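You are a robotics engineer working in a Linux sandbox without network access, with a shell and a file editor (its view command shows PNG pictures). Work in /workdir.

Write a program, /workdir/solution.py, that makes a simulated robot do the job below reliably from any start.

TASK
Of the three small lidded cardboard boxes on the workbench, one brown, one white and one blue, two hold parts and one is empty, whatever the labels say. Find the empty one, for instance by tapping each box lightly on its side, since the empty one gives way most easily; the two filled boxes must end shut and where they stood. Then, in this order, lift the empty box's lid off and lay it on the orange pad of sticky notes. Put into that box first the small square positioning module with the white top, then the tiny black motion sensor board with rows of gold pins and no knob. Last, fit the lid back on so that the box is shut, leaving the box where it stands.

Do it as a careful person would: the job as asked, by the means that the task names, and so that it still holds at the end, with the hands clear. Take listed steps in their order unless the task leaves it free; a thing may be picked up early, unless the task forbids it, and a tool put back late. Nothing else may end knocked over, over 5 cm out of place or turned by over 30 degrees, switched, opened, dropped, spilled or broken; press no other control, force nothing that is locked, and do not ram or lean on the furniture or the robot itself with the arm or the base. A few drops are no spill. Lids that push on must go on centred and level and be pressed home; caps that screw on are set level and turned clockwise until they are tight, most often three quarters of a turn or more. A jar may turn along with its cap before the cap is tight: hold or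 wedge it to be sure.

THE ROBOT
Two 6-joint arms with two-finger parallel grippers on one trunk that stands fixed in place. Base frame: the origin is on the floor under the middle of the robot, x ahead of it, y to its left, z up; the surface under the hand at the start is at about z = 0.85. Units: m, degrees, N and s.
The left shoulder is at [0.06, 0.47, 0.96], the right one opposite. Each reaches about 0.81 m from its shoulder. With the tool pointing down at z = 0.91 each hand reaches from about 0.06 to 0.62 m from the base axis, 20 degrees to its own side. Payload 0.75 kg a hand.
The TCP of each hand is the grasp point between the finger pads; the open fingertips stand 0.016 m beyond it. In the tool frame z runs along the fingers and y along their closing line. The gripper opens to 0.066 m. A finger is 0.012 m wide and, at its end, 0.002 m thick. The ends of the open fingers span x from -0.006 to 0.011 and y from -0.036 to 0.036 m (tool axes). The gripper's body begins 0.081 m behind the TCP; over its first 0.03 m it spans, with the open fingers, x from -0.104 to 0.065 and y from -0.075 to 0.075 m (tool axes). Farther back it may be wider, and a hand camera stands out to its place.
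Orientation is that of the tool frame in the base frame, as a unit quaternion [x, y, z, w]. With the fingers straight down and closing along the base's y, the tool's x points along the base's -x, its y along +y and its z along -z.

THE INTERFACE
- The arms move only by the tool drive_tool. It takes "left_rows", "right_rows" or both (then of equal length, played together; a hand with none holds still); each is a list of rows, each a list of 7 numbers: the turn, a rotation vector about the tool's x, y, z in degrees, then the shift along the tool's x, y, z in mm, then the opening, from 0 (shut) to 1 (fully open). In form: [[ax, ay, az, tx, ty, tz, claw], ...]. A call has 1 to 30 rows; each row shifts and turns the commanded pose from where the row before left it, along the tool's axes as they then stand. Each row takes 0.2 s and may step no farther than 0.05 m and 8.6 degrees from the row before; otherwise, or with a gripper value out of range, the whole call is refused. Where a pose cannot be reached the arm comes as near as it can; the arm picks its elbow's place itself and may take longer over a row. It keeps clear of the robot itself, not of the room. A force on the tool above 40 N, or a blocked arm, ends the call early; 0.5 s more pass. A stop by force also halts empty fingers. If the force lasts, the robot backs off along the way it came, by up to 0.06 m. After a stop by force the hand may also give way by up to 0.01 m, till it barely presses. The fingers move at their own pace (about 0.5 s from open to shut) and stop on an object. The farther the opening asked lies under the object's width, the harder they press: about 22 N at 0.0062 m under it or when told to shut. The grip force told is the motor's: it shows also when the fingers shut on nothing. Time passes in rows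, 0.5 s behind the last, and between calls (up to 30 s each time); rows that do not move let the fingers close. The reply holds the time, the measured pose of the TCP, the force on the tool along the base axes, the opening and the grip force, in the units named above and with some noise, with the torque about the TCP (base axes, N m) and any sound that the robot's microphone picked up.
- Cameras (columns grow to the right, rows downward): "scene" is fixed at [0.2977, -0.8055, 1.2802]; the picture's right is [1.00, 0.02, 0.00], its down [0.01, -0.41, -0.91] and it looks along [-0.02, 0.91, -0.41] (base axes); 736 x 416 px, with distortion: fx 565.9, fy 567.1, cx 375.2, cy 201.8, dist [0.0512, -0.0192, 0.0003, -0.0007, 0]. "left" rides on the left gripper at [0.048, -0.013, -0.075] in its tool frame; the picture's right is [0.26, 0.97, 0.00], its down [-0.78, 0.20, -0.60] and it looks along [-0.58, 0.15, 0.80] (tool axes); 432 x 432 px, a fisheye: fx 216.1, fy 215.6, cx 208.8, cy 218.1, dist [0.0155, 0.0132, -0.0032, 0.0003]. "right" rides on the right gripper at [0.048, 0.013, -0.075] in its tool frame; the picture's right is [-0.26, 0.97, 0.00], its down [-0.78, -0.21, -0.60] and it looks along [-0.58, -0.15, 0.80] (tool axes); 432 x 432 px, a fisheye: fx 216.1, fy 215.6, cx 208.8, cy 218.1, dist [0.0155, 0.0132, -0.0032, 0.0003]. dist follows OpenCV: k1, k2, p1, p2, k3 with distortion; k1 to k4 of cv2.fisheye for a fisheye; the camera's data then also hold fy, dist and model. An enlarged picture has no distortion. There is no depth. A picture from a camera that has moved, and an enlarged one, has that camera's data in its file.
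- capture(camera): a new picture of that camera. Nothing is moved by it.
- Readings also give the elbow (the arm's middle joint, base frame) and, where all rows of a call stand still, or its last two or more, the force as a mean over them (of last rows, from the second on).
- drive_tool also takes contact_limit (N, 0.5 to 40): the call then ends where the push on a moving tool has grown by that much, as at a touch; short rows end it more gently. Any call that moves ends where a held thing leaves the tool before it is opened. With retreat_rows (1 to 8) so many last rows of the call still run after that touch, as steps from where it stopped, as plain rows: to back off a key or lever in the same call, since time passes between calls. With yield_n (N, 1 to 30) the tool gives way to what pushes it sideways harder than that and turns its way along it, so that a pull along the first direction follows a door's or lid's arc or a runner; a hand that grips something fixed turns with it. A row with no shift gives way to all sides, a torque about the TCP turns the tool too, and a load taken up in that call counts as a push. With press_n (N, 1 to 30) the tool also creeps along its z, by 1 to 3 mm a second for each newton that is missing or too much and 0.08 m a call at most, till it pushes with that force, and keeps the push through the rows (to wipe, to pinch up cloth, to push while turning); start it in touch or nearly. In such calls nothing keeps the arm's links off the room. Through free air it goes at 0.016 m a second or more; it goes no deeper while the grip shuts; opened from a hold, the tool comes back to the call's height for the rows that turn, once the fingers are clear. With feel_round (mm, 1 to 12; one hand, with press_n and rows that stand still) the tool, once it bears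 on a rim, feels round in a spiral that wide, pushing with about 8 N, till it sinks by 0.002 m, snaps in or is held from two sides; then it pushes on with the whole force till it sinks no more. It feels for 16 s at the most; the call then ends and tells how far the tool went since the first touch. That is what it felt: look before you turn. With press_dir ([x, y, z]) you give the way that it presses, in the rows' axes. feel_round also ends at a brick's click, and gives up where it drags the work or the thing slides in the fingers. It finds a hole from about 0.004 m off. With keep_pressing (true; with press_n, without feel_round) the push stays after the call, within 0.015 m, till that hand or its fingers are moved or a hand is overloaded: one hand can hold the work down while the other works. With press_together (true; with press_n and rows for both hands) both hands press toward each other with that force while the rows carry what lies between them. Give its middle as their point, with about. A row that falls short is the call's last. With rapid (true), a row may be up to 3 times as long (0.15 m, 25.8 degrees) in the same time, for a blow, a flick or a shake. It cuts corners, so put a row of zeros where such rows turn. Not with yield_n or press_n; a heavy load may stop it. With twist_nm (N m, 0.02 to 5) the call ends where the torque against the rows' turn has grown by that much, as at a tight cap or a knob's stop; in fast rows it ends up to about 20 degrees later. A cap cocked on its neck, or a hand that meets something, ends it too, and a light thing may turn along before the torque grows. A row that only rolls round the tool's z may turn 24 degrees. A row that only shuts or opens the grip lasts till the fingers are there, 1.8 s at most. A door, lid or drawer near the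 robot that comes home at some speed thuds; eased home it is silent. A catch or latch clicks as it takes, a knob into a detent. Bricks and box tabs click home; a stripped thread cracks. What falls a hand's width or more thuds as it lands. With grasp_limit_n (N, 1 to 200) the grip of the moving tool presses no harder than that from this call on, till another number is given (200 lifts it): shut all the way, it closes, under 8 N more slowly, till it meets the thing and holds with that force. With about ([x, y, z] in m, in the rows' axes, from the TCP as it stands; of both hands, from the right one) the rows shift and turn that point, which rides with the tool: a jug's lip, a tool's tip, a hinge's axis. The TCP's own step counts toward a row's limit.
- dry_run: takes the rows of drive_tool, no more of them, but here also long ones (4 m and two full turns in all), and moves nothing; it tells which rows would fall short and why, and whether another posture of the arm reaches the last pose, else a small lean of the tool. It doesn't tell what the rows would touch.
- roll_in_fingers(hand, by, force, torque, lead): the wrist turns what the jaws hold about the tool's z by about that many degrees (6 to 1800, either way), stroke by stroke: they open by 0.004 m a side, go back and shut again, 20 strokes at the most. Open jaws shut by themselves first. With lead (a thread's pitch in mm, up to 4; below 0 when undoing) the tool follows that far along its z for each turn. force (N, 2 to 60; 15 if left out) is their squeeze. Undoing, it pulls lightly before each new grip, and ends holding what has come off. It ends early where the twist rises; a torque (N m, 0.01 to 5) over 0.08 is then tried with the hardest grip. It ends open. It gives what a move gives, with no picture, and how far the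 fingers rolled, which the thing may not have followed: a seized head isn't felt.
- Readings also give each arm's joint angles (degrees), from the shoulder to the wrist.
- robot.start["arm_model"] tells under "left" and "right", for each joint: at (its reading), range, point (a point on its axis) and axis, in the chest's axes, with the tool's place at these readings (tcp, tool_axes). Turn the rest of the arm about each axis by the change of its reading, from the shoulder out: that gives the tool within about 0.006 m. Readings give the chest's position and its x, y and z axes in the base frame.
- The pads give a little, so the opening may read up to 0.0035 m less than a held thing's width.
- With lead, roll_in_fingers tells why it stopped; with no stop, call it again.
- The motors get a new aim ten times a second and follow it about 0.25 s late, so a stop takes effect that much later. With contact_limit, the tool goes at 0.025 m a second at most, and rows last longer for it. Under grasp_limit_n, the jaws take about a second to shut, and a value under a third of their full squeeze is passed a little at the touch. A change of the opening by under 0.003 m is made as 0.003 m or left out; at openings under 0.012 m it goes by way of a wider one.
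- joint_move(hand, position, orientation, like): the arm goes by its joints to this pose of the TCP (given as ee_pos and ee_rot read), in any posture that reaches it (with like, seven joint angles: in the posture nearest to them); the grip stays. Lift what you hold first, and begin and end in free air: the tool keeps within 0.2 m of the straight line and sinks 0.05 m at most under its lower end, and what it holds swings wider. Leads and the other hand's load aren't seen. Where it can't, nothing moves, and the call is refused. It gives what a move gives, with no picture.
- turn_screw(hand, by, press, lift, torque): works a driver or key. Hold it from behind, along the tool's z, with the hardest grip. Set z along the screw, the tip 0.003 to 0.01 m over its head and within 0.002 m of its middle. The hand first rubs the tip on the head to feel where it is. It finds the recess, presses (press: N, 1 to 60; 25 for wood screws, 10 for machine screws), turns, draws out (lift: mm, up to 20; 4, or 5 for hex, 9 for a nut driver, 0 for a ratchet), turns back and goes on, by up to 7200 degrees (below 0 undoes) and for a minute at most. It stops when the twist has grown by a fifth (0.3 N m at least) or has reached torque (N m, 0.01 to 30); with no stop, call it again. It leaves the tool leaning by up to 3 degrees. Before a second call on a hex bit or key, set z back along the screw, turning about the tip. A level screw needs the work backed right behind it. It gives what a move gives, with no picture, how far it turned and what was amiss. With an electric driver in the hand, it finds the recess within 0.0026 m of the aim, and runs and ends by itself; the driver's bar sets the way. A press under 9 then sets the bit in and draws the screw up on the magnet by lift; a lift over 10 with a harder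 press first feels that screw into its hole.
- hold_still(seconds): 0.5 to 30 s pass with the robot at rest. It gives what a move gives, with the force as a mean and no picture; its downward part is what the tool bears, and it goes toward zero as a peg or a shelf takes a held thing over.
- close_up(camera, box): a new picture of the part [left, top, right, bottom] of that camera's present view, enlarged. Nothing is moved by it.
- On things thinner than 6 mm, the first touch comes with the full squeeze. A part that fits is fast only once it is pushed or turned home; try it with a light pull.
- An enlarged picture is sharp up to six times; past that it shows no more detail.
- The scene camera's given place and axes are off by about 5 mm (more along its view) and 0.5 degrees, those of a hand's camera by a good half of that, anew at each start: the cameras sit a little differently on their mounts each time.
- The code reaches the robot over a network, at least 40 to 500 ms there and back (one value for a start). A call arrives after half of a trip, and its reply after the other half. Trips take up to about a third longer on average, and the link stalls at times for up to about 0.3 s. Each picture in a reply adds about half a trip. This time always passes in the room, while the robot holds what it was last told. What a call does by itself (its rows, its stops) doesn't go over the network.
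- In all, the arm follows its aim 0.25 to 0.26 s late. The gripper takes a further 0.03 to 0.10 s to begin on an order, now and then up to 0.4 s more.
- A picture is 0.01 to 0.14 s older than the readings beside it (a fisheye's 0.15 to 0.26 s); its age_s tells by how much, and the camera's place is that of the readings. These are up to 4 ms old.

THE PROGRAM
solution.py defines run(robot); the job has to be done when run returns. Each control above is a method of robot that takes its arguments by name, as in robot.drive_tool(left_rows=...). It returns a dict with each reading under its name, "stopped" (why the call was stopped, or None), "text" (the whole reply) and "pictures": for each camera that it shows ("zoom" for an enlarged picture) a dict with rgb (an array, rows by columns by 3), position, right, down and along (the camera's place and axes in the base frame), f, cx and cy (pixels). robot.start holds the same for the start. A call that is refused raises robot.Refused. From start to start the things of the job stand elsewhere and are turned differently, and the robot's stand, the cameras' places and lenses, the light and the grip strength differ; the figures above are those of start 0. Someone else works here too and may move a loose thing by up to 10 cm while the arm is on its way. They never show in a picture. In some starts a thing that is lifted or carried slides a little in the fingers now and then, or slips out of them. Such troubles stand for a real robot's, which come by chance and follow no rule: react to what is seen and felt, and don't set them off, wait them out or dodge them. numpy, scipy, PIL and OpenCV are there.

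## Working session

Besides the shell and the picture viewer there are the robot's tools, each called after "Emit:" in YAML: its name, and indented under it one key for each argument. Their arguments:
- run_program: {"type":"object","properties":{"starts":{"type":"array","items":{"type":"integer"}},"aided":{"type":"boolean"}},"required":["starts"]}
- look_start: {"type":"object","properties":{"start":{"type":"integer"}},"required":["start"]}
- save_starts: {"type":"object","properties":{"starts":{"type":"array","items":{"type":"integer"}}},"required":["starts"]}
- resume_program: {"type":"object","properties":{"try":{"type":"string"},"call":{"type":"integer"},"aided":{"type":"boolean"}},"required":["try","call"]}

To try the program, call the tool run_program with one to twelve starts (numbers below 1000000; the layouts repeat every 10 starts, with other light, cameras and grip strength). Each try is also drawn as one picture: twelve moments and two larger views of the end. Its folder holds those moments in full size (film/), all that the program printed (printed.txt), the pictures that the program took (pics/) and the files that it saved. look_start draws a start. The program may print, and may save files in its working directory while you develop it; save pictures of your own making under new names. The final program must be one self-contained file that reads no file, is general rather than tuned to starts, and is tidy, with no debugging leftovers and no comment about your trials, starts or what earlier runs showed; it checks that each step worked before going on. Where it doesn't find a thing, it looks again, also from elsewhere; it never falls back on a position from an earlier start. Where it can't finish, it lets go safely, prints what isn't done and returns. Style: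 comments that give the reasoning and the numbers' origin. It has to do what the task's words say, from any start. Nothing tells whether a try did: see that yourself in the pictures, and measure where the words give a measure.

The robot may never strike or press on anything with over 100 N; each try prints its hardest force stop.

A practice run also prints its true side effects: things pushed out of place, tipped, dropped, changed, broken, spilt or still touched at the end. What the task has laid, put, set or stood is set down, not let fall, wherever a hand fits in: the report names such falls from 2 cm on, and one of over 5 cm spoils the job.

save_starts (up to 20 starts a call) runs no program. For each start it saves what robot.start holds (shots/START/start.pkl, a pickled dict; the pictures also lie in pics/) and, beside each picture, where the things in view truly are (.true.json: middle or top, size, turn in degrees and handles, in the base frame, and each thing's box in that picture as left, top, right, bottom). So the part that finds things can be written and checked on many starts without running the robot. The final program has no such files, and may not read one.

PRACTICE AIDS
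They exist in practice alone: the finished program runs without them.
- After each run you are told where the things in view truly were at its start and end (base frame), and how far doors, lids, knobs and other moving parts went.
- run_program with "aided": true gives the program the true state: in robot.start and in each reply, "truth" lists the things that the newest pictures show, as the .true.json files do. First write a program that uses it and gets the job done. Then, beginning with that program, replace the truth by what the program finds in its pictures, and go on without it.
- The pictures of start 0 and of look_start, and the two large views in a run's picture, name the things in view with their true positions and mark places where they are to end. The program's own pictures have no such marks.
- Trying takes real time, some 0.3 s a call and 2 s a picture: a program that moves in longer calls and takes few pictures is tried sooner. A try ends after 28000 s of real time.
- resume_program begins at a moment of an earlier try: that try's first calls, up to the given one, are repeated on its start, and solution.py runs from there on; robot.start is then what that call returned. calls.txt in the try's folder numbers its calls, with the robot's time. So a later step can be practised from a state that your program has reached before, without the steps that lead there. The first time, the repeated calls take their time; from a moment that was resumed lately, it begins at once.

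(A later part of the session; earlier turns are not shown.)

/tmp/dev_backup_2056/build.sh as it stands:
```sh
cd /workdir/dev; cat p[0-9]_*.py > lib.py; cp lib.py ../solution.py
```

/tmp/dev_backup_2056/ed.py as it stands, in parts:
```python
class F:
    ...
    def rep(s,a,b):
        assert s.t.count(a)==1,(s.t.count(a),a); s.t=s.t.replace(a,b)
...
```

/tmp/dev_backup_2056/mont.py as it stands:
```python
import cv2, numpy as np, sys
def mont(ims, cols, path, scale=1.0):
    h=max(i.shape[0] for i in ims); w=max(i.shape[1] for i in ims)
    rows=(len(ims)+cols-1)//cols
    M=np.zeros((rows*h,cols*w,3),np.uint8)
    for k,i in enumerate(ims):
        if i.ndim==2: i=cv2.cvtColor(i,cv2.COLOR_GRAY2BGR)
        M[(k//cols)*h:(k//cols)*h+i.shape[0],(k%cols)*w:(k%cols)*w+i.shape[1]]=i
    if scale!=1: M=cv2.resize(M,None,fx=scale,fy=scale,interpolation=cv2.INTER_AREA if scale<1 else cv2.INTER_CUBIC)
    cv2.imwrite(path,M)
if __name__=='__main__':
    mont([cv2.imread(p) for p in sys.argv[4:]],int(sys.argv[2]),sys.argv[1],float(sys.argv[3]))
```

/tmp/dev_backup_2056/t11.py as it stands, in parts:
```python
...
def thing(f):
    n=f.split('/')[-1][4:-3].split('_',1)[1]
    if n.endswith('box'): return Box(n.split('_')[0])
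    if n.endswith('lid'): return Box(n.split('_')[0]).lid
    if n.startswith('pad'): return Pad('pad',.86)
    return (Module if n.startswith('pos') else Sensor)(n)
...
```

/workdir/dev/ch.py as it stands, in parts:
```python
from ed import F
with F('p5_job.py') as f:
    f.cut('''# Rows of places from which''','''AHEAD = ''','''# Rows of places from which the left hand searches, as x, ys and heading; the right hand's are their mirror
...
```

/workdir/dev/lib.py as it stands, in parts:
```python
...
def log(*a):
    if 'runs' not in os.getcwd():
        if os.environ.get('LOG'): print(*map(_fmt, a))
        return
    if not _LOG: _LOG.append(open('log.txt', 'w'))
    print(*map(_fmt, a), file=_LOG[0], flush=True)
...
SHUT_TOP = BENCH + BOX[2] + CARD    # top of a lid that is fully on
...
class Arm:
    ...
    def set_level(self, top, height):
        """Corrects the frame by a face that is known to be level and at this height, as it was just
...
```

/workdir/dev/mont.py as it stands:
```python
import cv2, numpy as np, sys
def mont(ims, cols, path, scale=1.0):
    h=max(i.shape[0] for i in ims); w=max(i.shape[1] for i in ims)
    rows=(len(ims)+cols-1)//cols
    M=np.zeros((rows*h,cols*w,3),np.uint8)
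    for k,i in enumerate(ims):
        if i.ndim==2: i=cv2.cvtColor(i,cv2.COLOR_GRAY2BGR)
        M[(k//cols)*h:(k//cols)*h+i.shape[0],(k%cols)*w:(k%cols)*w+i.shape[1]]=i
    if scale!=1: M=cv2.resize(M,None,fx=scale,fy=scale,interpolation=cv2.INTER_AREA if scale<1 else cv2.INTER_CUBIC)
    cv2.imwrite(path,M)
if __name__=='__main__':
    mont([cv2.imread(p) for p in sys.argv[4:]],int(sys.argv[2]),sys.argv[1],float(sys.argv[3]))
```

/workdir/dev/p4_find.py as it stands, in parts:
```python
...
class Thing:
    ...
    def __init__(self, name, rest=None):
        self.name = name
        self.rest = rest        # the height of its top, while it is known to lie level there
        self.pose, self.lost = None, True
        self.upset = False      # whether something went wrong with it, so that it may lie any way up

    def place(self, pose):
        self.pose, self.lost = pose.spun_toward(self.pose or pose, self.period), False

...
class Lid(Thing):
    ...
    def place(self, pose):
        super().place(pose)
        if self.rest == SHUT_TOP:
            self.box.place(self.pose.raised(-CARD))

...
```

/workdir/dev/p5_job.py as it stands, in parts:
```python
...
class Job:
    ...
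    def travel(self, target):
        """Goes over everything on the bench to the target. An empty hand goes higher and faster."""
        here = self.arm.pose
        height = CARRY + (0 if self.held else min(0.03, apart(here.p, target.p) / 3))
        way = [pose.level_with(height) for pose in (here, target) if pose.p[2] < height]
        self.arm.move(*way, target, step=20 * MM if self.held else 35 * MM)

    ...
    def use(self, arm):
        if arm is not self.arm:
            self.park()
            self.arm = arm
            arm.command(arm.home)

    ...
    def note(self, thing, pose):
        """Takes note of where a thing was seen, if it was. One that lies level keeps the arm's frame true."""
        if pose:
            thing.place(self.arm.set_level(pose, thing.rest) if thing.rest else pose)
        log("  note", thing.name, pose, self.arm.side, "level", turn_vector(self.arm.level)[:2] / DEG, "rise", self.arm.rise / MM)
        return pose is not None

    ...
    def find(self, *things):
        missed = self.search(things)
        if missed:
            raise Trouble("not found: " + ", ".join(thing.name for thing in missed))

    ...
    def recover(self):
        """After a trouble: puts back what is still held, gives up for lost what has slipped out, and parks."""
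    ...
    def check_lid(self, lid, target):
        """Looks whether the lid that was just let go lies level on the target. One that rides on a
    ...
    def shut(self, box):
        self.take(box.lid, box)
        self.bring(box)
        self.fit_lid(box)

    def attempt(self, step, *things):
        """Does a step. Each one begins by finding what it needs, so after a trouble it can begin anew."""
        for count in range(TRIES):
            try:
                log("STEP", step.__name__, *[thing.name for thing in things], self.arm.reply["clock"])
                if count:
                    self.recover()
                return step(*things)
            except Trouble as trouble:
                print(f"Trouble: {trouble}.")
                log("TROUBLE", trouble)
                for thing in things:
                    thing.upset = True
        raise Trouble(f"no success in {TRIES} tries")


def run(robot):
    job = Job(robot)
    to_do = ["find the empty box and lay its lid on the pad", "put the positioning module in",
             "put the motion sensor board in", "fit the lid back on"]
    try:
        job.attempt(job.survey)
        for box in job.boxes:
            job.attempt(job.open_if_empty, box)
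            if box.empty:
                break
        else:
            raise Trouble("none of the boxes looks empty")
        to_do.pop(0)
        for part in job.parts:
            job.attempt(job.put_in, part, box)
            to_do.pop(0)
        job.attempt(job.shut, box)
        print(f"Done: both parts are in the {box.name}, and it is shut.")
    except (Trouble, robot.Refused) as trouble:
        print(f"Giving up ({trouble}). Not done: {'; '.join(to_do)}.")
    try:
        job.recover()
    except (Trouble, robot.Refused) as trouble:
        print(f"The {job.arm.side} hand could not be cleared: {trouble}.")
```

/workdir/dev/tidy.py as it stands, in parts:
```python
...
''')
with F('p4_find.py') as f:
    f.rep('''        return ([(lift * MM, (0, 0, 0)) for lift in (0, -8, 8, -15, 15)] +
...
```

Emit:
run_program:
  starts: [232,233,234,235,236,237,238,239,240,241]

```text
start 232: the program ran to its end; ended at 599 s after 352 calls; force stops 0; side effects: none; picture: runs/065_start232/film.png
truly, at the start (base frame, m): box lid middle [0.38, -0.039, 0.869], turned -90.0 degrees; sticky notes middle [0.312, -0.309, 0.855], turned 141.0 degrees; positioning module middle [0.434, -0.06, 0.853], turned 85.0 degrees; parts box middle [0.38, -0.039, 0.861], turned -90.0 degrees; motion sensor board middle [0.426, -0.271, 0.856], turned 142.0 degrees; box lid middle [0.25, -0.039, 0.869], turned -90.0 degrees; box lid middle [0.28, 0.121, 0.869], turned -90.0 degrees; parts box middle [0.25, -0.039, 0.861], turned -90.0 degrees; parts box middle [0.28, 0.121, 0.861], turned -90.0 degrees; soldering iron middle [0.629, -0.425, 0.891], turned 0.0 degrees; brass tip cleaner middle [0.56, -0.51, 0.863], turned -90.0 degrees; encoder knob middle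 [0.509, 0.019, 0.875], turned to 0.0 degrees (shut 0.0, open 360.0); black lead middle [0.499, -0.033, 0.864]; rotary encoder middle [0.513, 0.019, 0.859], turned -87.0 degrees; display module middle [0.513, 0.066, 0.854], turned -88.0 degrees; solder wire middle [0.538, -0.602, 0.876]
truly, at the end (base frame, m): box lid middle [0.378, -0.039, 0.869], turned -91.0 degrees; sticky notes middle [0.312, -0.309, 0.855], turned 141.0 degrees; parts box middle [0.379, -0.039, 0.861], turned -91.0 degrees; probe lead middle [0.542, 0.524, 0.857]; brass tip cleaner middle [0.56, -0.51, 0.863], turned -90.0 degrees; solder wire middle [0.538, -0.602, 0.876]; iron cord middle [0.551, -0.582, 0.857]; solder spool middle [0.57, -0.605, 0.888], turned to -0.0 degrees (shut 0.0, open 360.0); box lid middle [0.28, 0.121, 0.869], turned -90.0 degrees; soldering iron middle [0.629, -0.425, 0.891], turned 0.0 degrees; parts box middle [0.28, 0.121, 0.861], turned -90.0 degrees; solder reel stand middle [0.57, -0.605, 0.874], turned -90.0 degrees; probe lead middle [0.61, 0.495, 0.86]; red lead middle [0.503, 0.145, 0.865]; header board middle [0.63, -0.295, 0.858], turned -90.0 degrees; iron rest middle [0.657, -0.425, 0.876], turned -90.0 degrees
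truly, parts that move: encoder knob turns from 0 (shut) to 360 (open) degrees: 0 at the start, 0 to 0 on the way, 0 at the end; solder spool turns from 0 (shut) to 360 (open) degrees: -0 at the start, -0 to -0 on the way, -0 at the end; servo tester switch turns from -12 (shut) to 12 (open) degrees: -12 at the start, -12 to -12 on the way, -12 at the end; servo tester dial turns from -90 (shut) to 90 (open) degrees: 0 at the start, 0 to 0 on the way, 0 at the end
The white box is empty.
Trouble: the right arm was stopped: stopped in row 8 (right hand): the held thing left the tool; the commanded pose is now the measured one.
Done: both parts are in the white box, and it is shut.

start 233: the program ran to its end; ended at 503 s after 309 calls; force stops 0; side effects: none; picture: runs/065_start233/film.png
truly, at the start (base frame, m): 
truly, at the end (base frame, m): box lid middle [0.382, 0.045, 0.869], turned -89.0 degrees; sticky notes middle [0.256, -0.132, 0.855], turned -22.0 degrees; positioning module middle [0.383, 0.056, 0.855], turned 1.0 degrees; parts box middle [0.382, 0.045, 0.861], turned -89.0 degrees; motion sensor board middle [0.387, 0.03, 0.858], turned 4.0 degrees; box lid middle [0.28, 0.204, 0.869], turned -90.0 degrees; parts box middle [0.28, 0.204, 0.861], turned -90.0 degrees; probe lead middle [0.542, 0.474, 0.857]; brass tip cleaner middle [0.56, -0.56, 0.863], turned -90.0 degrees; soldering iron middle [0.629, -0.475, 0.891], turned 0.0 degrees; iron cord middle [0.552, -0.632, 0.857]; probe lead middle [0.61, 0.445, 0.86]; solder spool middle [0.57, -0.655, 0.888], turned to -0.0 degrees (shut 0.0, open 360.0); solder reel stand middle [0.57, -0.655, 0.874], turned -90.0 degrees; test probe middle [0.615, 0.315, 0.857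], turned -90.0 degrees; header board middle [0.63, -0.345, 0.858], turned -90.0 degrees
truly, parts that move: encoder knob turns from 0 (shut) to 360 (open) degrees: 0 at the start, 0 to 0 on the way, 0 at the end; solder spool turns from 0 (shut) to 360 (open) degrees: -0 at the start, -0 to -0 on the way, -0 at the end; servo tester switch turns from -12 (shut) to 12 (open) degrees: -12 at the start, -12 to -12 on the way, -12 at the end; servo tester dial turns from -90 (shut) to 90 (open) degrees: 0 at the start, 0 to 0 on the way, 0 at the end; meter dial turns from -60 (shut) to 60 (open) degrees: -60 at the start, -60 to -60 on the way, -60 at the end
The white box is empty.
Done: both parts are in the white box, and it is shut.

start 234: the program ran to its end; ended at 802 s after 452 calls; force stops 0; side effects: none; picture: runs/065_start234/film.png
truly, at the start (base frame, m): box lid middle [0.38, 0.111, 0.869], turned -90.0 degrees; sticky notes middle [0.315, -0.007, 0.855], turned -66.0 degrees; positioning module middle [0.406, 0.225, 0.853], turned 170.0 degrees; parts box middle [0.38, 0.111, 0.861], turned -90.0 degrees; motion sensor board middle [0.399, -0.03, 0.856], turned -120.0 degrees; box lid middle [0.25, 0.111, 0.869], turned -90.0 degrees; box lid middle [0.28, 0.271, 0.869], turned -90.0 degrees; parts box middle [0.25, 0.111, 0.861], turned -90.0 degrees; parts box middle [0.28, 0.271, 0.861], turned -90.0 degrees; encoder knob middle [0.509, -0.081, 0.875], turned to 0.0 degrees (shut 0.0, open 360.0); red lead middle [0.503, 0.045, 0.865]; display module middle [0.513, -0.034, 0.854], turned -88.0 degrees; black lead middle [0.499, -0.133, 0.864]; rotary encoder middle [0.513, -0.081, 0.859], turned -87.0 degrees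; probe lead middle [0.542, 0.424, 0.857]; charger board middle [0.516, -0.06, 0.854], turned -89.0 degrees
truly, at the end (base frame, m): box lid middle [0.378, 0.113, 0.869], turned -90.0 degrees; sticky notes middle [0.315, -0.007, 0.855], turned -65.0 degrees; positioning module middle [0.379, 0.102, 0.855], turned -179.0 degrees; parts box middle [0.378, 0.113, 0.861], turned -90.0 degrees; motion sensor board middle [0.378, 0.129, 0.858], turned -88.0 degrees; box lid middle [0.28, 0.271, 0.869], turned -90.0 degrees; parts box middle [0.28, 0.271, 0.861], turned -90.0 degrees; probe lead middle [0.542, 0.424, 0.857]; brass tip cleaner middle [0.56, -0.61, 0.863], turned -90.0 degrees; soldering iron middle [0.629, -0.525, 0.891], turned 0.0 degrees; box lid middle [0.248, 0.11, 0.876], turned -86.0 degrees; probe lead middle [0.61, 0.395, 0.86]; parts box middle [0.245, 0.116, 0.861], turned -90.0 degrees; pin header middle [0.245, 0.119, 0.853], turned -90.0 degrees; pin header middle [0.232, 0.115, 0.853], turned -90.0 degrees; header board middle [0.63, -0.395, 0.858], turned -90.0 degrees
truly, parts that move: encoder knob turns from 0 (shut) to 360 (open) degrees: 0 at the start, 0 to 0 on the way, 0 at the end; solder spool turns from 0 (shut) to 360 (open) degrees: -0 at the start, -0 to -0 on the way, -0 at the end
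The white box is empty.
Trouble: the left arm was stopped: stopped in row 16 (left hand): the held thing left the tool; the commanded pose is now the measured one.
Trouble: the white lid does not sit right on the white box.
Trouble: the white lid does not sit right on the white box.
Done: both parts are in the white box, and it is shut.

start 235: the program ran to its end; ended at 528 s after 336 calls; force stops 0; side effects: none; picture: runs/065_start235/film.png
truly, at the start (base frame, m): 
truly, at the end (base frame, m): box lid middle [0.379, -0.056, 0.869], turned -89.0 degrees; sticky notes middle [0.239, -0.156, 0.855], turned -21.0 degrees; positioning module middle [0.378, -0.068, 0.855], turned 92.0 degrees; parts box middle [0.38, -0.056, 0.861], turned -89.0 degrees; motion sensor board middle [0.379, -0.044, 0.858], turned -89.0 degrees; probe lead middle [0.542, 0.524, 0.857]; brass tip cleaner middle [0.56, -0.51, 0.863], turned -90.0 degrees; iron cord middle [0.551, -0.582, 0.857]; solder spool middle [0.57, -0.605, 0.888], turned to -0.0 degrees (shut 0.0, open 360.0); soldering iron middle [0.629, -0.425, 0.891], turned 0.0 degrees; solder reel stand middle [0.57, -0.605, 0.874], turned -90.0 degrees; probe lead middle [0.61, 0.495, 0.86]; box lid middle [0.28, 0.105, 0.869], turned -90.0 degrees; test probe middle [0.615, 0.365, 0.857], turned -90.0 degrees; parts box middle [0.28, 0.105, 0.861], turned -90.0 degrees; red lead middle [0.503, 0.145, 0.865]
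truly, parts that move: servo tester switch turns from -12 (shut) to 12 (open) degrees: -12 at the start, -12 to -12 on the way, -12 at the end; encoder knob turns from 0 (shut) to 360 (open) degrees: 0 at the start, 0 to 0 on the way, 0 at the end; servo tester dial turns from -90 (shut) to 90 (open) degrees: 0 at the start, 0 to 0 on the way, 0 at the end; solder spool turns from 0 (shut) to 360 (open) degrees: -0 at the start, -0 to -0 on the way, -0 at the end; meter dial turns from -60 (shut) to 60 (open) degrees: -60 at the start, -60 to -60 on the way, -60 at the end
The white box is empty.
Done: both parts are in the white box, and it is shut.

start 236: the program ran to its end; ended at 447 s after 281 calls; force stops 0; side effects: none; picture: runs/065_start236/film.png
truly, at the start (base frame, m): box lid middle [0.38, 0.191, 0.869], turned -90.0 degrees; sticky notes middle [0.305, 0.008, 0.855], turned -172.0 degrees; positioning module middle [0.421, 0.283, 0.853], turned -79.0 degrees; parts box middle [0.38, 0.191, 0.861], turned -90.0 degrees; motion sensor board middle [0.407, 0.111, 0.856], turned 137.0 degrees; brass tip cleaner middle [0.56, -0.56, 0.863], turned -90.0 degrees; soldering iron middle [0.629, -0.475, 0.891], turned 0.0 degrees; iron cord middle [0.552, -0.632, 0.857]; solder spool middle [0.57, -0.655, 0.888], turned to -0.0 degrees (shut 0.0, open 360.0); box lid middle [0.28, 0.351, 0.869], turned -90.0 degrees; solder reel stand middle [0.57, -0.655, 0.874], turned -90.0 degrees; parts box middle [0.28, 0.351, 0.861], turned -90.0 degrees; header board middle [0.63, -0.345, 0.858], turned -90.0 degrees; iron rest middle [0.657, -0.475, 0.876], turned -90.0 degrees; box lid middle [0.25, 0.191, 0.869], turned -90.0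 degrees; parts box middle [0.25, 0.191, 0.861], turned -90.0 degrees
truly, at the end (base frame, m): box lid middle [0.38, 0.191, 0.869], turned 90.0 degrees; sticky notes middle [0.305, 0.008, 0.855], turned -172.0 degrees; positioning module middle [0.387, 0.181, 0.855], turned -90.0 degrees; parts box middle [0.381, 0.191, 0.861], turned -90.0 degrees; motion sensor board middle [0.381, 0.205, 0.858], turned 91.0 degrees; box lid middle [0.28, 0.351, 0.869], turned -90.0 degrees; parts box middle [0.28, 0.351, 0.861], turned -90.0 degrees; box lid middle [0.25, 0.191, 0.869], turned -90.0 degrees; parts box middle [0.25, 0.191, 0.861], turned -90.0 degrees; probe lead middle [0.542, 0.474, 0.857]; brass tip cleaner middle [0.56, -0.56, 0.863], turned -90.0 degrees; soldering iron middle [0.629, -0.475, 0.891], turned 0.0 degrees; iron cord middle [0.552, -0.632, 0.857]; probe lead middle [0.61, 0.445, 0.86]; solder spool middle [0.57, -0.655, 0.888], turned to -0.0 degrees (shut 0.0, open 360.0); solder reel stand middle [0.57, -0.655, 0.874], turned -90.0 degrees
truly, parts that move: solder spool turns from 0 (shut) to 360 (open) degrees: -0 at the start, -0 to -0 on the way, -0 at the end; encoder knob turns from 0 (shut) to 360 (open) degrees: 0 at the start, 0 to 0 on the way, 0 at the end
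The white box is empty.
Trouble: the motion sensor board is not where it was expected.
Done: both parts are in the white box, and it is shut.

start 237: the program ran to its end; ended at 561 s after 351 calls; force stops 0; side effects: none; picture: runs/065_start237/film.png
truly, at the start (base frame, m): box lid middle [0.38, 0.237, 0.869], turned -90.0 degrees; sticky notes middle [0.238, -0.037, 0.855], turned -9.0 degrees; positioning module middle [0.447, 0.289, 0.853], turned 129.0 degrees; parts box middle [0.38, 0.237, 0.861], turned -90.0 degrees; motion sensor board middle [0.431, 0.107, 0.856], turned -39.0 degrees; box lid middle [0.28, 0.397, 0.869], turned -90.0 degrees; parts box middle [0.28, 0.397, 0.861], turned -90.0 degrees; brass tip cleaner middle [0.56, -0.51, 0.863], turned -90.0 degrees; solder wire middle [0.538, -0.602, 0.876]; iron cord middle [0.552, -0.582, 0.857]; solder spool middle [0.57, -0.605, 0.888], turned to -0.0 degrees (shut 0.0, open 360.0); soldering iron middle [0.629, -0.425, 0.891], turned 0.0 degrees; box lid middle [0.25, 0.237, 0.869], turned -90.0 degrees; solder reel stand middle [0.57, -0.605, 0.874], turned -90.0 degrees; parts box middle [0.25, 0.237, 0.861], turned -90.0 degrees; iron rest middle [0.657, -0.425, 0.876], turned -90.0 degrees
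truly, at the end (base frame, m): box lid middle [0.379, 0.24, 0.869], turned -89.0 degrees; sticky notes middle [0.238, -0.037, 0.855], turned -9.0 degrees; positioning module middle [0.38, 0.249, 0.855], turned 91.0 degrees; parts box middle [0.38, 0.239, 0.861], turned -89.0 degrees; motion sensor board middle [0.379, 0.225, 0.858], turned -88.0 degrees; box lid middle [0.28, 0.397, 0.869], turned -90.0 degrees; parts box middle [0.28, 0.397, 0.861], turned -90.0 degrees; box lid middle [0.25, 0.237, 0.869], turned -90.0 degrees; parts box middle [0.25, 0.237, 0.861], turned -90.0 degrees; probe lead middle [0.542, 0.524, 0.857]; brass tip cleaner middle [0.56, -0.51, 0.863], turned -90.0 degrees; solder wire middle [0.538, -0.602, 0.876]; iron cord middle [0.552, -0.582, 0.857]; solder spool middle [0.57, -0.605, 0.888], turned to -0.0 degrees (shut 0.0, open 360.0); soldering iron middle [0.629, -0.425, 0.891], turned 0.0 degrees; solder reel stand middle [0.57, -0.605, 0.874], turned -90.0 degrees
truly, parts that move: solder spool turns from 0 (shut) to 360 (open) degrees: -0 at the start, -0 to -0 on the way, -0 at the end; servo tester switch turns from -12 (shut) to 12 (open) degrees: -12 at the start, -12 to -12 on the way, -12 at the end; servo tester dial turns from -90 (shut) to 90 (open) degrees: 0 at the start, 0 to 0 on the way, 0 at the end; encoder knob turns from 0 (shut) to 360 (open) degrees: 0 at the start, 0 to 0 on the way, 0 at the end
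The white box is empty.
Trouble: the white lid does not sit right on the white box.
Done: both parts are in the white box, and it is shut.

start 238: the program ran to its end; ended at 699 s after 397 calls; force stops 0; side effects: none; picture: runs/065_start238/film.png
truly, at the start (base frame, m): box lid middle [0.38, 0.195, 0.869], turned -90.0 degrees; sticky notes middle [0.293, 0.091, 0.855], turned -40.0 degrees; positioning module middle [0.418, 0.274, 0.853], turned 63.0 degrees; parts box middle [0.38, 0.195, 0.861], turned -90.0 degrees; motion sensor board middle [0.433, 0.158, 0.856], turned -56.0 degrees; brass tip cleaner middle [0.56, -0.56, 0.863], turned -90.0 degrees; soldering iron middle [0.629, -0.475, 0.891], turned 0.0 degrees; solder wire middle [0.538, -0.652, 0.876]; iron cord middle [0.552, -0.632, 0.857]; solder spool middle [0.57, -0.655, 0.888], turned to -0.0 degrees (shut 0.0, open 360.0); box lid middle [0.28, 0.355, 0.869], turned -90.0 degrees; solder reel stand middle [0.57, -0.655, 0.874], turned -90.0 degrees; parts box middle [0.28, 0.355, 0.861], turned -90.0 degrees; header board middle [0.63, -0.345, 0.858], turned -90.0 degrees; iron rest middle [0.657, -0.475, 0.876], turned -90.0 degrees; box lid middle [0.25, 0.195, 0.869], turned -90.0 degrees
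truly, at the end (base frame, m): box lid middle [0.382, 0.194, 0.869], turned -90.0 degrees; sticky notes middle [0.293, 0.091, 0.855], turned -40.0 degrees; positioning module middle [0.374, 0.203, 0.855], turned 92.0 degrees; parts box middle [0.383, 0.194, 0.861], turned -90.0 degrees; motion sensor board middle [0.384, 0.176, 0.858], turned -1.0 degrees; box lid middle [0.28, 0.355, 0.869], turned -90.0 degrees; parts box middle [0.28, 0.355, 0.861], turned -90.0 degrees; box lid middle [0.25, 0.195, 0.869], turned -90.0 degrees; parts box middle [0.25, 0.195, 0.861], turned -90.0 degrees; probe lead middle [0.542, 0.474, 0.857]; brass tip cleaner middle [0.56, -0.56, 0.863], turned -90.0 degrees; solder wire middle [0.538, -0.652, 0.876]; soldering iron middle [0.629, -0.475, 0.891], turned 0.0 degrees; iron cord middle [0.552, -0.632, 0.857]; solder spool middle [0.57, -0.655, 0.888], turned to -0.0 degrees (shut 0.0, open 360.0); solder reel stand middle [0.57, -0.655, 0.874], turned -90.0 degrees
truly, parts that move: solder spool turns from 0 (shut) to 360 (open) degrees: -0 at the start, -0 to -0 on the way, -0 at the end; encoder knob turns from 0 (shut) to 360 (open) degrees: 0 at the start, 0 to 0 on the way, 0 at the end; servo tester switch turns from -12 (shut) to 12 (open) degrees: -12 at the start, -12 to -12 on the way, -12 at the end; servo tester dial turns from -90 (shut) to 90 (open) degrees: 0 at the start, 0 to 0 on the way, 0 at the end
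The white box is empty.
Trouble: the left arm was stopped: stopped in row 5 (left hand): the held thing left the tool; the commanded pose is now the measured one.
Trouble: the left arm was stopped: stopped in row 6 (left hand): the held thing left the tool; the commanded pose is now the measured one.
Trouble: the left arm was stopped: stopped in row 12 (left hand): the held thing left the tool; the commanded pose is now the measured one.
Done: both parts are in the white box, and it is shut.

start 239: the program ran to its end; ended at 463 s after 316 calls; force stops 0; side effects: none; picture: runs/065_start239/film.png
truly, at the start (base frame, m): box lid middle [0.38, -0.19, 0.869], turned -90.0 degrees; sticky notes middle [0.239, -0.439, 0.855], turned -57.0 degrees; positioning module middle [0.434, -0.073, 0.853], turned 37.0 degrees; parts box middle [0.38, -0.19, 0.861], turned -90.0 degrees; motion sensor board middle [0.351, -0.277, 0.856], turned 148.0 degrees; probe lead middle [0.542, 0.424, 0.857]; probe lead middle [0.61, 0.395, 0.86]; meter dial middle [0.69, 0.45, 0.89], turned to -60.0 degrees (shut -60.0, open 60.0); test probe middle [0.615, 0.265, 0.857], turned -90.0 degrees; hot plate switch middle [0.641, 0.647, 0.877], turned to -12.0 degrees (shut -12.0, open 12.0); multimeter middle [0.696, 0.45, 0.873], turned -90.0 degrees; box lid middle [0.25, -0.19, 0.869], turned -90.0 degrees; test probe middle [0.665, 0.265, 0.857], turned -90.0 degrees; parts box middle [0.25, -0.19, 0.861], turned -90.0 degrees; reflow hot plate middle [0.718, 0.605, 0.883], turned -90.0 degrees; power resistor middle [0.712, 0.29, 0.857], turned -90.0 degrees
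truly, at the end (base frame, m): box lid middle [0.379, -0.19, 0.869], turned -90.0 degrees; sticky notes middle [0.242, -0.438, 0.855], turned -56.0 degrees; parts box middle [0.38, -0.189, 0.861], turned -90.0 degrees; box lid middle [0.25, -0.19, 0.869], turned -90.0 degrees; probe lead middle [0.542, 0.424, 0.857]; parts box middle [0.25, -0.19, 0.861], turned -90.0 degrees; brass tip cleaner middle [0.56, -0.61, 0.863], turned -90.0 degrees; soldering iron middle [0.629, -0.525, 0.891], turned 0.0 degrees; probe lead middle [0.61, 0.395, 0.86]; solder wire middle [0.538, -0.702, 0.876]; header board middle [0.63, -0.395, 0.858], turned -90.0 degrees; iron cord middle [0.552, -0.682, 0.857]; solder spool middle [0.57, -0.705, 0.888], turned to -0.0 degrees (shut 0.0, open 360.0); test probe middle [0.615, 0.265, 0.857], turned -90.0 degrees; solder reel stand middle [0.57, -0.705, 0.874], turned -90.0 degrees; iron rest middle [0.657, -0.525, 0.876], turned -90.0 degrees
truly, parts that move: meter dial turns from -60 (shut) to 60 (open) degrees: -60 at the start, -60 to -60 on the way, -60 at the end; hot plate switch turns from -12 (shut) to 12 (open) degrees: -12 at the start, -12 to -12 on the way, -12 at the end; solder spool turns from 0 (shut) to 360 (open) degrees: -0 at the start, -0 to -0 on the way, -0 at the end; encoder knob turns from 0 (shut) to 360 (open) degrees: 0 at the start, 0 to 0 on the way, 0 at the end; servo tester switch turns from -12 (shut) to 12 (open) degrees: -12 at the start, -12 to -12 on the way, -12 at the end; servo tester dial turns from -90 (shut) to 90 (open) degrees: 0 at the start, 0 to 0 on the way, 0 at the end
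The white box is empty.
Done: both parts are in the white box, and it is shut.

start 240: the program ran to its end; ended at 633 s after 380 calls; force stops 0; side effects: none; picture: runs/065_start240/film.png
truly, at the start (base frame, m): box lid middle [0.43, -0.017, 0.869], turned -90.0 degrees; sticky notes middle [0.384, -0.257, 0.855], turned 122.0 degrees; positioning module middle [0.415, 0.071, 0.853], turned 20.0 degrees; parts box middle [0.43, -0.017, 0.861], turned -90.0 degrees; motion sensor board middle [0.426, -0.13, 0.856], turned 70.0 degrees; box lid middle [0.3, -0.017, 0.869], turned -90.0 degrees; box lid middle [0.33, 0.143, 0.869], turned -90.0 degrees; parts box middle [0.3, -0.017, 0.861], turned -90.0 degrees; parts box middle [0.33, 0.143, 0.861], turned -90.0 degrees; black lead middle [0.549, -0.033, 0.864]; encoder knob middle [0.559, 0.019, 0.875], turned to 0.0 degrees (shut 0.0, open 360.0); red lead middle [0.553, 0.145, 0.865]; display module middle [0.563, 0.066, 0.854], turned -88.0 degrees; rotary encoder middle [0.563, 0.019, 0.859], turned -87.0 degrees; charger board middle [0.566, 0.04, 0.854], turned -89.0 degrees; servo plug middle [0.623, -0.186, 0.853], turned 0.0 degrees
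truly, at the end (base frame, m): box lid middle [0.429, -0.016, 0.869], turned -90.0 degrees; sticky notes middle [0.384, -0.257, 0.855], turned 122.0 degrees; positioning module middle [0.431, -0.032, 0.855], turned 90.0 degrees; parts box middle [0.43, -0.016, 0.861], turned -90.0 degrees; motion sensor board middle [0.431, 0.004, 0.858], turned 96.0 degrees; box lid middle [0.33, 0.143, 0.869], turned -90.0 degrees; parts box middle [0.33, 0.143, 0.861], turned -90.0 degrees; probe lead middle [0.592, 0.524, 0.857]; brass tip cleaner middle [0.61, -0.51, 0.863], turned -90.0 degrees; iron cord middle [0.601, -0.582, 0.857]; solder spool middle [0.62, -0.605, 0.888], turned to -0.0 degrees (shut 0.0, open 360.0); soldering iron middle [0.679, -0.425, 0.891], turned 0.0 degrees; solder reel stand middle [0.62, -0.605, 0.874], turned -90.0 degrees; probe lead middle [0.66, 0.495, 0.86]; test probe middle [0.665, 0.365, 0.857], turned -90.0 degrees
truly, parts that move: encoder knob turns from 0 (shut) to 360 (open) degrees: 0 at the start, 0 to 0 on the way, 0 at the end; solder spool turns from 0 (shut) to 360 (open) degrees: -0 at the start, -0 to -0 on the way, -0 at the end; servo tester switch turns from -12 (shut) to 12 (open) degrees: -12 at the start, -12 to -12 on the way, -12 at the end; servo tester dial turns from -90 (shut) to 90 (open) degrees: 0 at the start, 0 to 0 on the way, 0 at the end
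The white box is empty.
Trouble: the right arm was stopped: stopped in row 9 (right hand): the held thing left the tool; the commanded pose is now the measured one.
Trouble: the left arm was stopped: stopped in row 8 (left hand): the held thing left the tool; the commanded pose is now the measured one.
Done: both parts are in the white box, and it is shut.

start 241: the program ran to its end; ended at 481 s after 330 calls; force stops 0; side effects: none; picture: runs/065_start241/film.png
truly, at the start (base frame, m): box lid middle [0.38, 0.039, 0.869], turned -90.0 degrees; sticky notes middle [0.293, -0.118, 0.855], turned 144.0 degrees; positioning module middle [0.432, 0.132, 0.853], turned -139.0 degrees; parts box middle [0.38, 0.039, 0.861], turned -90.0 degrees; motion sensor board middle [0.378, -0.123, 0.856], turned 39.0 degrees; box lid middle [0.25, 0.039, 0.869], turned -90.0 degrees; parts box middle [0.25, 0.039, 0.861], turned -90.0 degrees; box lid middle [0.28, 0.199, 0.869], turned -90.0 degrees; parts box middle [0.28, 0.199, 0.861], turned -90.0 degrees; black lead middle [0.499, -0.083, 0.864]; encoder knob middle [0.509, -0.031, 0.875], turned to 0.0 degrees (shut 0.0, open 360.0); rotary encoder middle [0.513, -0.031, 0.859], turned -87.0 degrees; red lead middle [0.503, 0.095, 0.865]; charger board middle [0.516, -0.01, 0.854], turned -89.0 degrees; protective film middle [0.513, 0.012, 0.86], turned -88.0 degrees; display module middle [0.513, 0.016, 0.854], turned -88.0 degrees
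truly, at the end (base frame, m): box lid middle [0.38, 0.039, 0.869], turned -90.0 degrees; sticky notes middle [0.293, -0.118, 0.855], turned 144.0 degrees; positioning module middle [0.38, 0.028, 0.855], turned 180.0 degrees; parts box middle [0.38, 0.039, 0.861], turned -91.0 degrees; motion sensor board middle [0.379, 0.058, 0.858], turned 94.0 degrees; box lid middle [0.28, 0.199, 0.869], turned -90.0 degrees; parts box middle [0.28, 0.199, 0.861], turned -90.0 degrees; probe lead middle [0.542, 0.474, 0.857]; brass tip cleaner middle [0.56, -0.56, 0.863], turned -90.0 degrees; solder wire middle [0.538, -0.652, 0.876]; soldering iron middle [0.629, -0.475, 0.891], turned 0.0 degrees; iron cord middle [0.551, -0.632, 0.857]; probe lead middle [0.61, 0.445, 0.86]; solder spool middle [0.57, -0.655, 0.888], turned to -0.0 degrees (shut 0.0, open 360.0); solder reel stand middle [0.57, -0.655, 0.874], turned -90.0 degrees; test probe middle [0.615, 0.315, 0.857], turned -90.0 degrees
truly, parts that move: encoder knob turns from 0 (shut) to 360 (open) degrees: 0 at the start, 0 to 0 on the way, 0 at the end; solder spool turns from 0 (shut) to 360 (open) degrees: -0 at the start, -0 to -0 on the way, -0 at the end; plus contact spring slides from 0 (shut) to 2 (open) mm: -0 at the start, -0 to -0 on the way, -0 at the end; servo tester switch turns from -12 (shut) to 12 (open) degrees: -12 at the start, -12 to -12 on the way, -12 at the end; servo tester dial turns from -90 (shut) to 90 (open) degrees: 0 at the start, 0 to 0 on the way, 0 at the end; meter dial turns from -60 (shut) to 60 (open) degrees: -60 at the start, -60 to -60 on the way, -60 at the end
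The white box is empty.
Done: both parts are in the white box, and it is shut.
```

View /workdir/runs/065_start234/film.png

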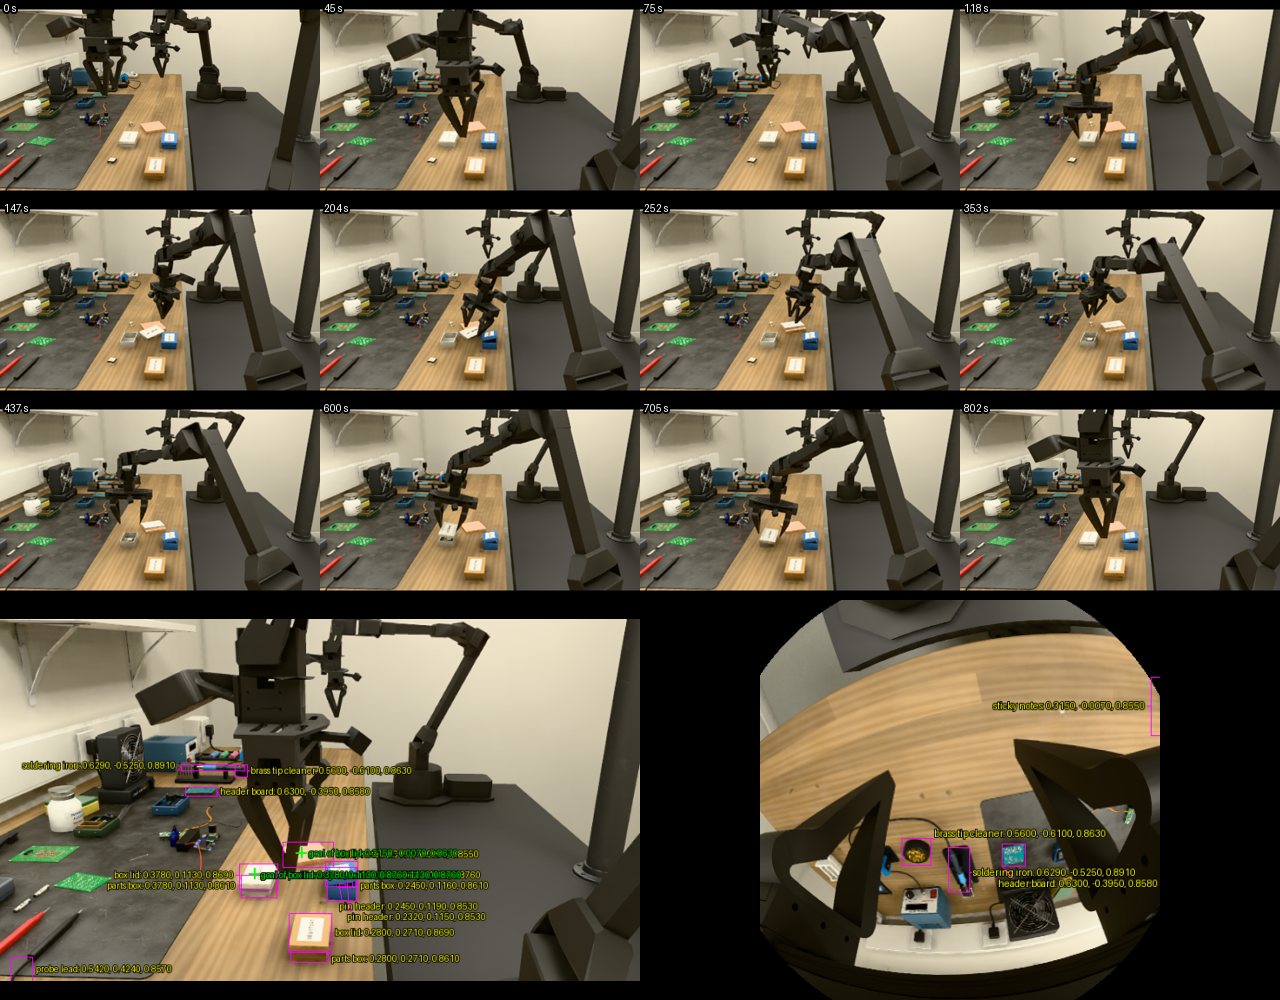

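```bash
cd /workdir/runs/065_start234; ls; ls pics | wc -l; cat printed.txt; grep -n -i "stop\|left the" calls.txt | head; head -5 calls.txt | cut -c1-250; cat /workdir/dev/last2.py
```

```text
calls.txt
film
film.png
pics
printed.txt
solution.py
142
The white box is empty.
Trouble: the left arm was stopped: stopped in row 16 (left hand): the held thing left the tool; the commanded pose is now the measured one.
Trouble: the white lid does not sit right on the white box.
Trouble: the white lid does not sit right on the white box.
Done: both parts are in the white box, and it is shut.
1 1.5 s joint_move
2 3.7 s joint_move
3 6.2 s drive_tool
4 7.2 s drive_tool
5 8.4 s joint_move
# last2.py run from cols size : all zooms from a picture number on
import sys,glob,cv2; from mont import mont
r,a,c,S=sys.argv[1],int(sys.argv[2]),int(sys.argv[3]),int(sys.argv[4]); ims=[]
num=lambda f:int(f.split('/')[-1].split('_')[0])
for f in sorted(glob.glob(f'/workdir/runs/{r}/pics/*_zoom.png'),key=num):
    if num(f)<a: continue
    i=cv2.imread(f); s=S/max(i.shape[:2]); i=cv2.resize(i,None,fx=s,fy=s,interpolation=cv2.INTER_AREA)
    cv2.putText(i,str(num(f)),(3,14),0,.5,(0,0,255),1); ims.append(i)
print(len(ims)); mont(ims,c,'/workdir/dev/m1.png')
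```

```bash
cd /workdir/runs/065_start234; awk '$2>135 && $2<235' calls.txt | tr '\n' ';' | sed 's/drive_tool/d/g'; echo; ls film; ls pics | grep png | sed -n 14,40p | tr '\n' ' '; cd /workdir/dev; python3 - <<'E'
import cv2,glob
from mont import mont
fs=sorted(glob.glob('/workdir/runs/065_start234/film/*.png'))
ims=[]
for f in fs:
    i=cv2.imread(f); print(f,i.shape)
for f in fs[3:8]+fs[11:12]:
    i=cv2.imread(f); ims.append(cv2.resize(i[210:370,260:460],None,fx=2.5,fy=2.5,interpolation=cv2.INTER_CUBIC))
mont(ims,3,'/workdir/dev/m1.png')
E
```

```text
74 137.6 s d;75 138.7 s d;76 139.0 s close_up;77 139.6 s close_up;78 144.4 s d;79 147.0 s d;80 148.1 s d;81 149.2 s joint_move;82 150.7 s d;83 151.9 s d;84 153.8 s d;85 154.9 s d;86 161.8 s d;87 163.5 s d;88 164.6 s d;89 165.6 s joint_move;90 170.1 s d;91 171.2 s d;92 172.2 s d;93 172.6 s capture;94 174.6 s close_up;95 182.0 s d;96 186.5 s d;97 187.5 s d;98 188.6 s d;99 189.6 s d;100 191.1 s d;101 192.2 s d;102 192.5 s close_up;103 195.6 s d;104 196.7 s d;105 197.1 s close_up;106 200.0 s d;107 201.0 s d;108 203.7 s d;109 204.8 s d;110 207.2 s d;111 208.3 s d;112 211.0 s d;113 212.1 s d;114 215.0 s d;115 216.1 s d;116 218.7 s d;117 219.8 s d;118 220.2 s close_up;119 225.6 s d;120 226.7 s d;121 227.1 s close_up;122 228.3 s close_up;123 232.0 s d;124 233.1 s d;125 234.2 s d;
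00_0s.png
01_45s.png
02_75s.png
03_118s.png
04_147s.png
05_204s.png
06_252s.png
07_353s.png
08_437s.png
09_600s.png
10_705s.png
11_802s.png
038_zoom.png 042_zoom.png 051_left.png 052_zoom.png 053_zoom.png 054_zoom.png 056_zoom.png 057_zoom.png 058_zoom.png 064_zoom.png 068_zoom.png 091_zoom.png 094_zoom.png 095_zoom.png 116_left.png 117_zoom.png 127_zoom.png 130_zoom.png 145_zoom.png 149_zoom.png 150_zoom.png 167_zoom.png 174_zoom.png 177_zoom.png 192_zoom.png 196_zoom.png 197_zoom.png /workdir/runs/065_start234/film/00_0s.png (400, 640, 3)
/workdir/runs/065_start234/film/01_45s.png (400, 640, 3)
/workdir/runs/065_start234/film/02_75s.png (400, 640, 3)
/workdir/runs/065_start234/film/03_118s.png (400, 640, 3)
/workdir/runs/065_start234/film/04_147s.png (400, 640, 3)
/workdir/runs/065_start234/film/05_204s.png (400, 640, 3)
/workdir/runs/065_start234/film/06_252s.png (400, 640, 3)
/workdir/runs/065_start234/film/07_353s.png (400, 640, 3)
/workdir/runs/065_start234/film/08_437s.png (400, 640, 3)
/workdir/runs/065_start234/film/09_600s.png (400, 640, 3)
/workdir/runs/065_start234/film/10_705s.png (400, 640, 3)
/workdir/runs/065_start234/film/11_802s.png (400, 640, 3)
```

View /workdir/dev/m1.png

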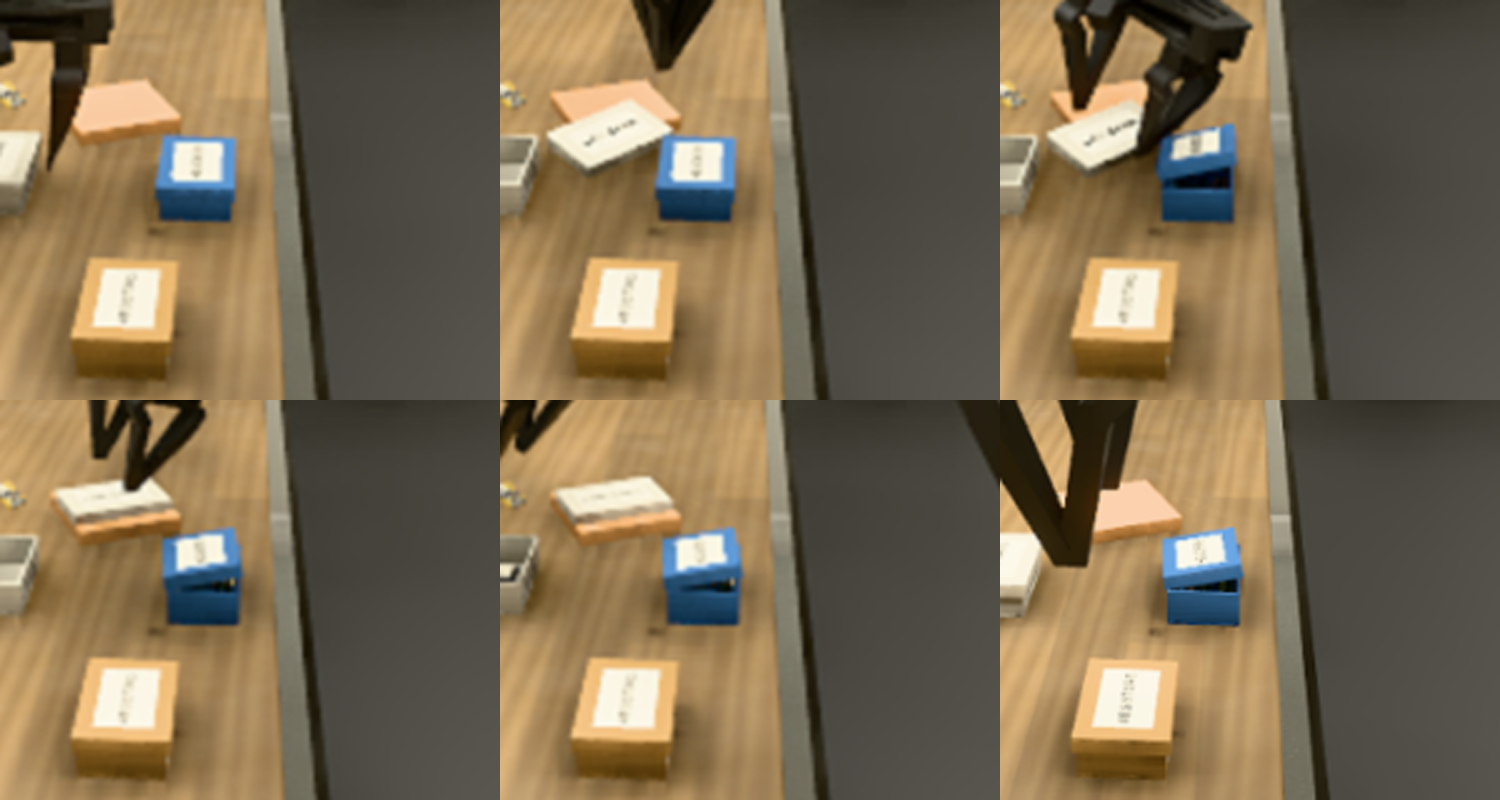

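```bash
cd /workdir/dev && cp p4_find.py p4_find.065 && cp p5_job.py p5_job.065 && python3 - <<'E'
from ed import F
with F('p5_job.py') as f:
    f.rep('''        if pose:
            thing.place(self.arm.set_level(pose, thing.rest) if thing.rest else pose)
''','''        if pose:
            thing.place(self.arm.set_level(pose, thing.rest) if thing.rest else pose)
            thing.seen_from = self.arm, self.arm.pose, (self.arm.level, self.arm.roll, self.arm.rise)
''')
    f.rep('''    def attempt(self, step, *things):''','''    def keep_shut(self, box):
        """Looks whether a box is still shut, since a light touch at its edge levers a lid up, and shuts it if
        not. It is seen from the same pose and in the same frame as before, so the readings' errors drop out."""
        lid = box.lid
        if lid.rest != SHUT_TOP:
            return self.shut(box)
        self.find(lid)
        arm, pose, frame = lid.seen_from
        self.use(arm)
        arm.level, arm.roll, arm.rise = frame
        self.travel(pose)
        lid.rest = None
        self.check_lid(lid, box)

    def attempt(self, step, *things):''')
    f.rep('''             "put the motion sensor board in", "fit the lid back on"]''','''             "put the motion sensor board in", "fit the lid back on", "see that the filled boxes are still shut"]''')
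    f.rep('''        job.attempt(job.shut, box)
        print(f"Done: both parts are in the {box.name}, and it is shut.")''','''        job.attempt(job.shut, box)
        to_do.pop(0)
        for other in job.boxes:
            if other is not box:
                job.attempt(job.keep_shut, other)
        print(f"Done: both parts are in the {box.name}, and all three boxes are shut.")''')
with F('p4_find.py') as f:
    f.rep('''        self.pose, self.lost = None, True
''','''        self.pose, self.lost = None, True
        self.seen_from = None   # the arm that last saw it, with its pose and its frame's corrections
''')
E
cat > e_res234.py <<'E'

def run(robot):
    job = Job(robot)
    box = job.boxes[0]
    box.lid.rest, box.lid.upset, box.empty = None, True, True
    try:
        job.attempt(job.survey)
        job.attempt(job.find, box)
        for t in job.loose + [box]: log("PLACE", t.name, t.pose, t.seen_from[0].side)
        job.attempt(job.open_if_empty, box)
        for other in job.boxes[1:]:
            job.attempt(job.keep_shut, other)
        print("Done")
    except (Trouble, robot.Refused) as trouble:
        print("Giving up", trouble)
    job.recover()
E
sh build.sh; cat lib.py e_res234.py > ../solution.py
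```

```text
(no output)
```

Emit:
resume_program:
  try: "065_start234"
  call: 89

```text
start 234: the program crashed; ended at 166 s after 0 calls; force stops 0; side effects: none; picture: runs/066_start234/film.png
truly, at the start (base frame, m): box lid middle [0.38, 0.111, 0.869], turned -90.0 degrees; sticky notes middle [0.315, -0.007, 0.855], turned -66.0 degrees; positioning module middle [0.406, 0.225, 0.853], turned 170.0 degrees; parts box middle [0.38, 0.111, 0.861], turned -90.0 degrees; motion sensor board middle [0.399, -0.03, 0.856], turned -120.0 degrees; box lid middle [0.25, 0.111, 0.869], turned -90.0 degrees; box lid middle [0.28, 0.271, 0.869], turned -90.0 degrees; parts box middle [0.25, 0.111, 0.861], turned -90.0 degrees; parts box middle [0.28, 0.271, 0.861], turned -90.0 degrees; encoder knob middle [0.509, -0.081, 0.875], turned to 0.0 degrees (shut 0.0, open 360.0); red lead middle [0.503, 0.045, 0.865]; display module middle [0.513, -0.034, 0.854], turned -88.0 degrees; black lead middle [0.499, -0.133, 0.864]; rotary encoder middle [0.513, -0.081, 0.859], turned -87.0 degrees; probe lead middle [0.542, 0.424, 0.857]; charger board middle [0.516, -0.06, 0.854], turned -89.0 degrees
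truly, at the end (base frame, m): box lid middle [0.312, 0.051, 0.861], turned -136.0 degrees; sticky notes middle [0.315, -0.007, 0.855], turned -66.0 degrees; positioning module middle [0.406, 0.225, 0.853], turned 170.0 degrees; parts box middle [0.38, 0.111, 0.861], turned -90.0 degrees; motion sensor board middle [0.399, -0.03, 0.856], turned -120.0 degrees; box lid middle [0.28, 0.271, 0.869], turned -90.0 degrees; parts box middle [0.28, 0.271, 0.861], turned -90.0 degrees; probe lead middle [0.542, 0.424, 0.857]; brass tip cleaner middle [0.56, -0.61, 0.863], turned -90.0 degrees; soldering iron middle [0.629, -0.525, 0.891], turned 0.0 degrees; probe lead middle [0.61, 0.395, 0.86]; box lid middle [0.25, 0.111, 0.869], turned -90.0 degrees; servo plug middle [0.573, -0.286, 0.853], turned 0.0 degrees; parts box middle [0.25, 0.111, 0.861], turned -90.0 degrees; header board middle [0.63, -0.395, 0.858], turned -90.0 degrees; iron cord middle [0.552, -0.682, 0.857]
truly, parts that move: encoder knob turns from 0 (shut) to 360 (open) degrees: 0 at the start, 0 to 0 on the way, 0 at the end
Traceback (most recent call last):
  File "solution.py", line 1541, in run
    job = Job(robot)
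  File "solution.py", line 1013, in __init__
    self.arms = [Arm(robot, side) for side in ("left", "right")]
                 ~~~^^^^^^^^^^^^^
  File "solution.py", line 376, in __init__
    self.lens = robot.start["pictures"][side]
                ~~~~~~~~~~~~~~~~~~~~~~~^^^^^^
KeyError: 'left'
```

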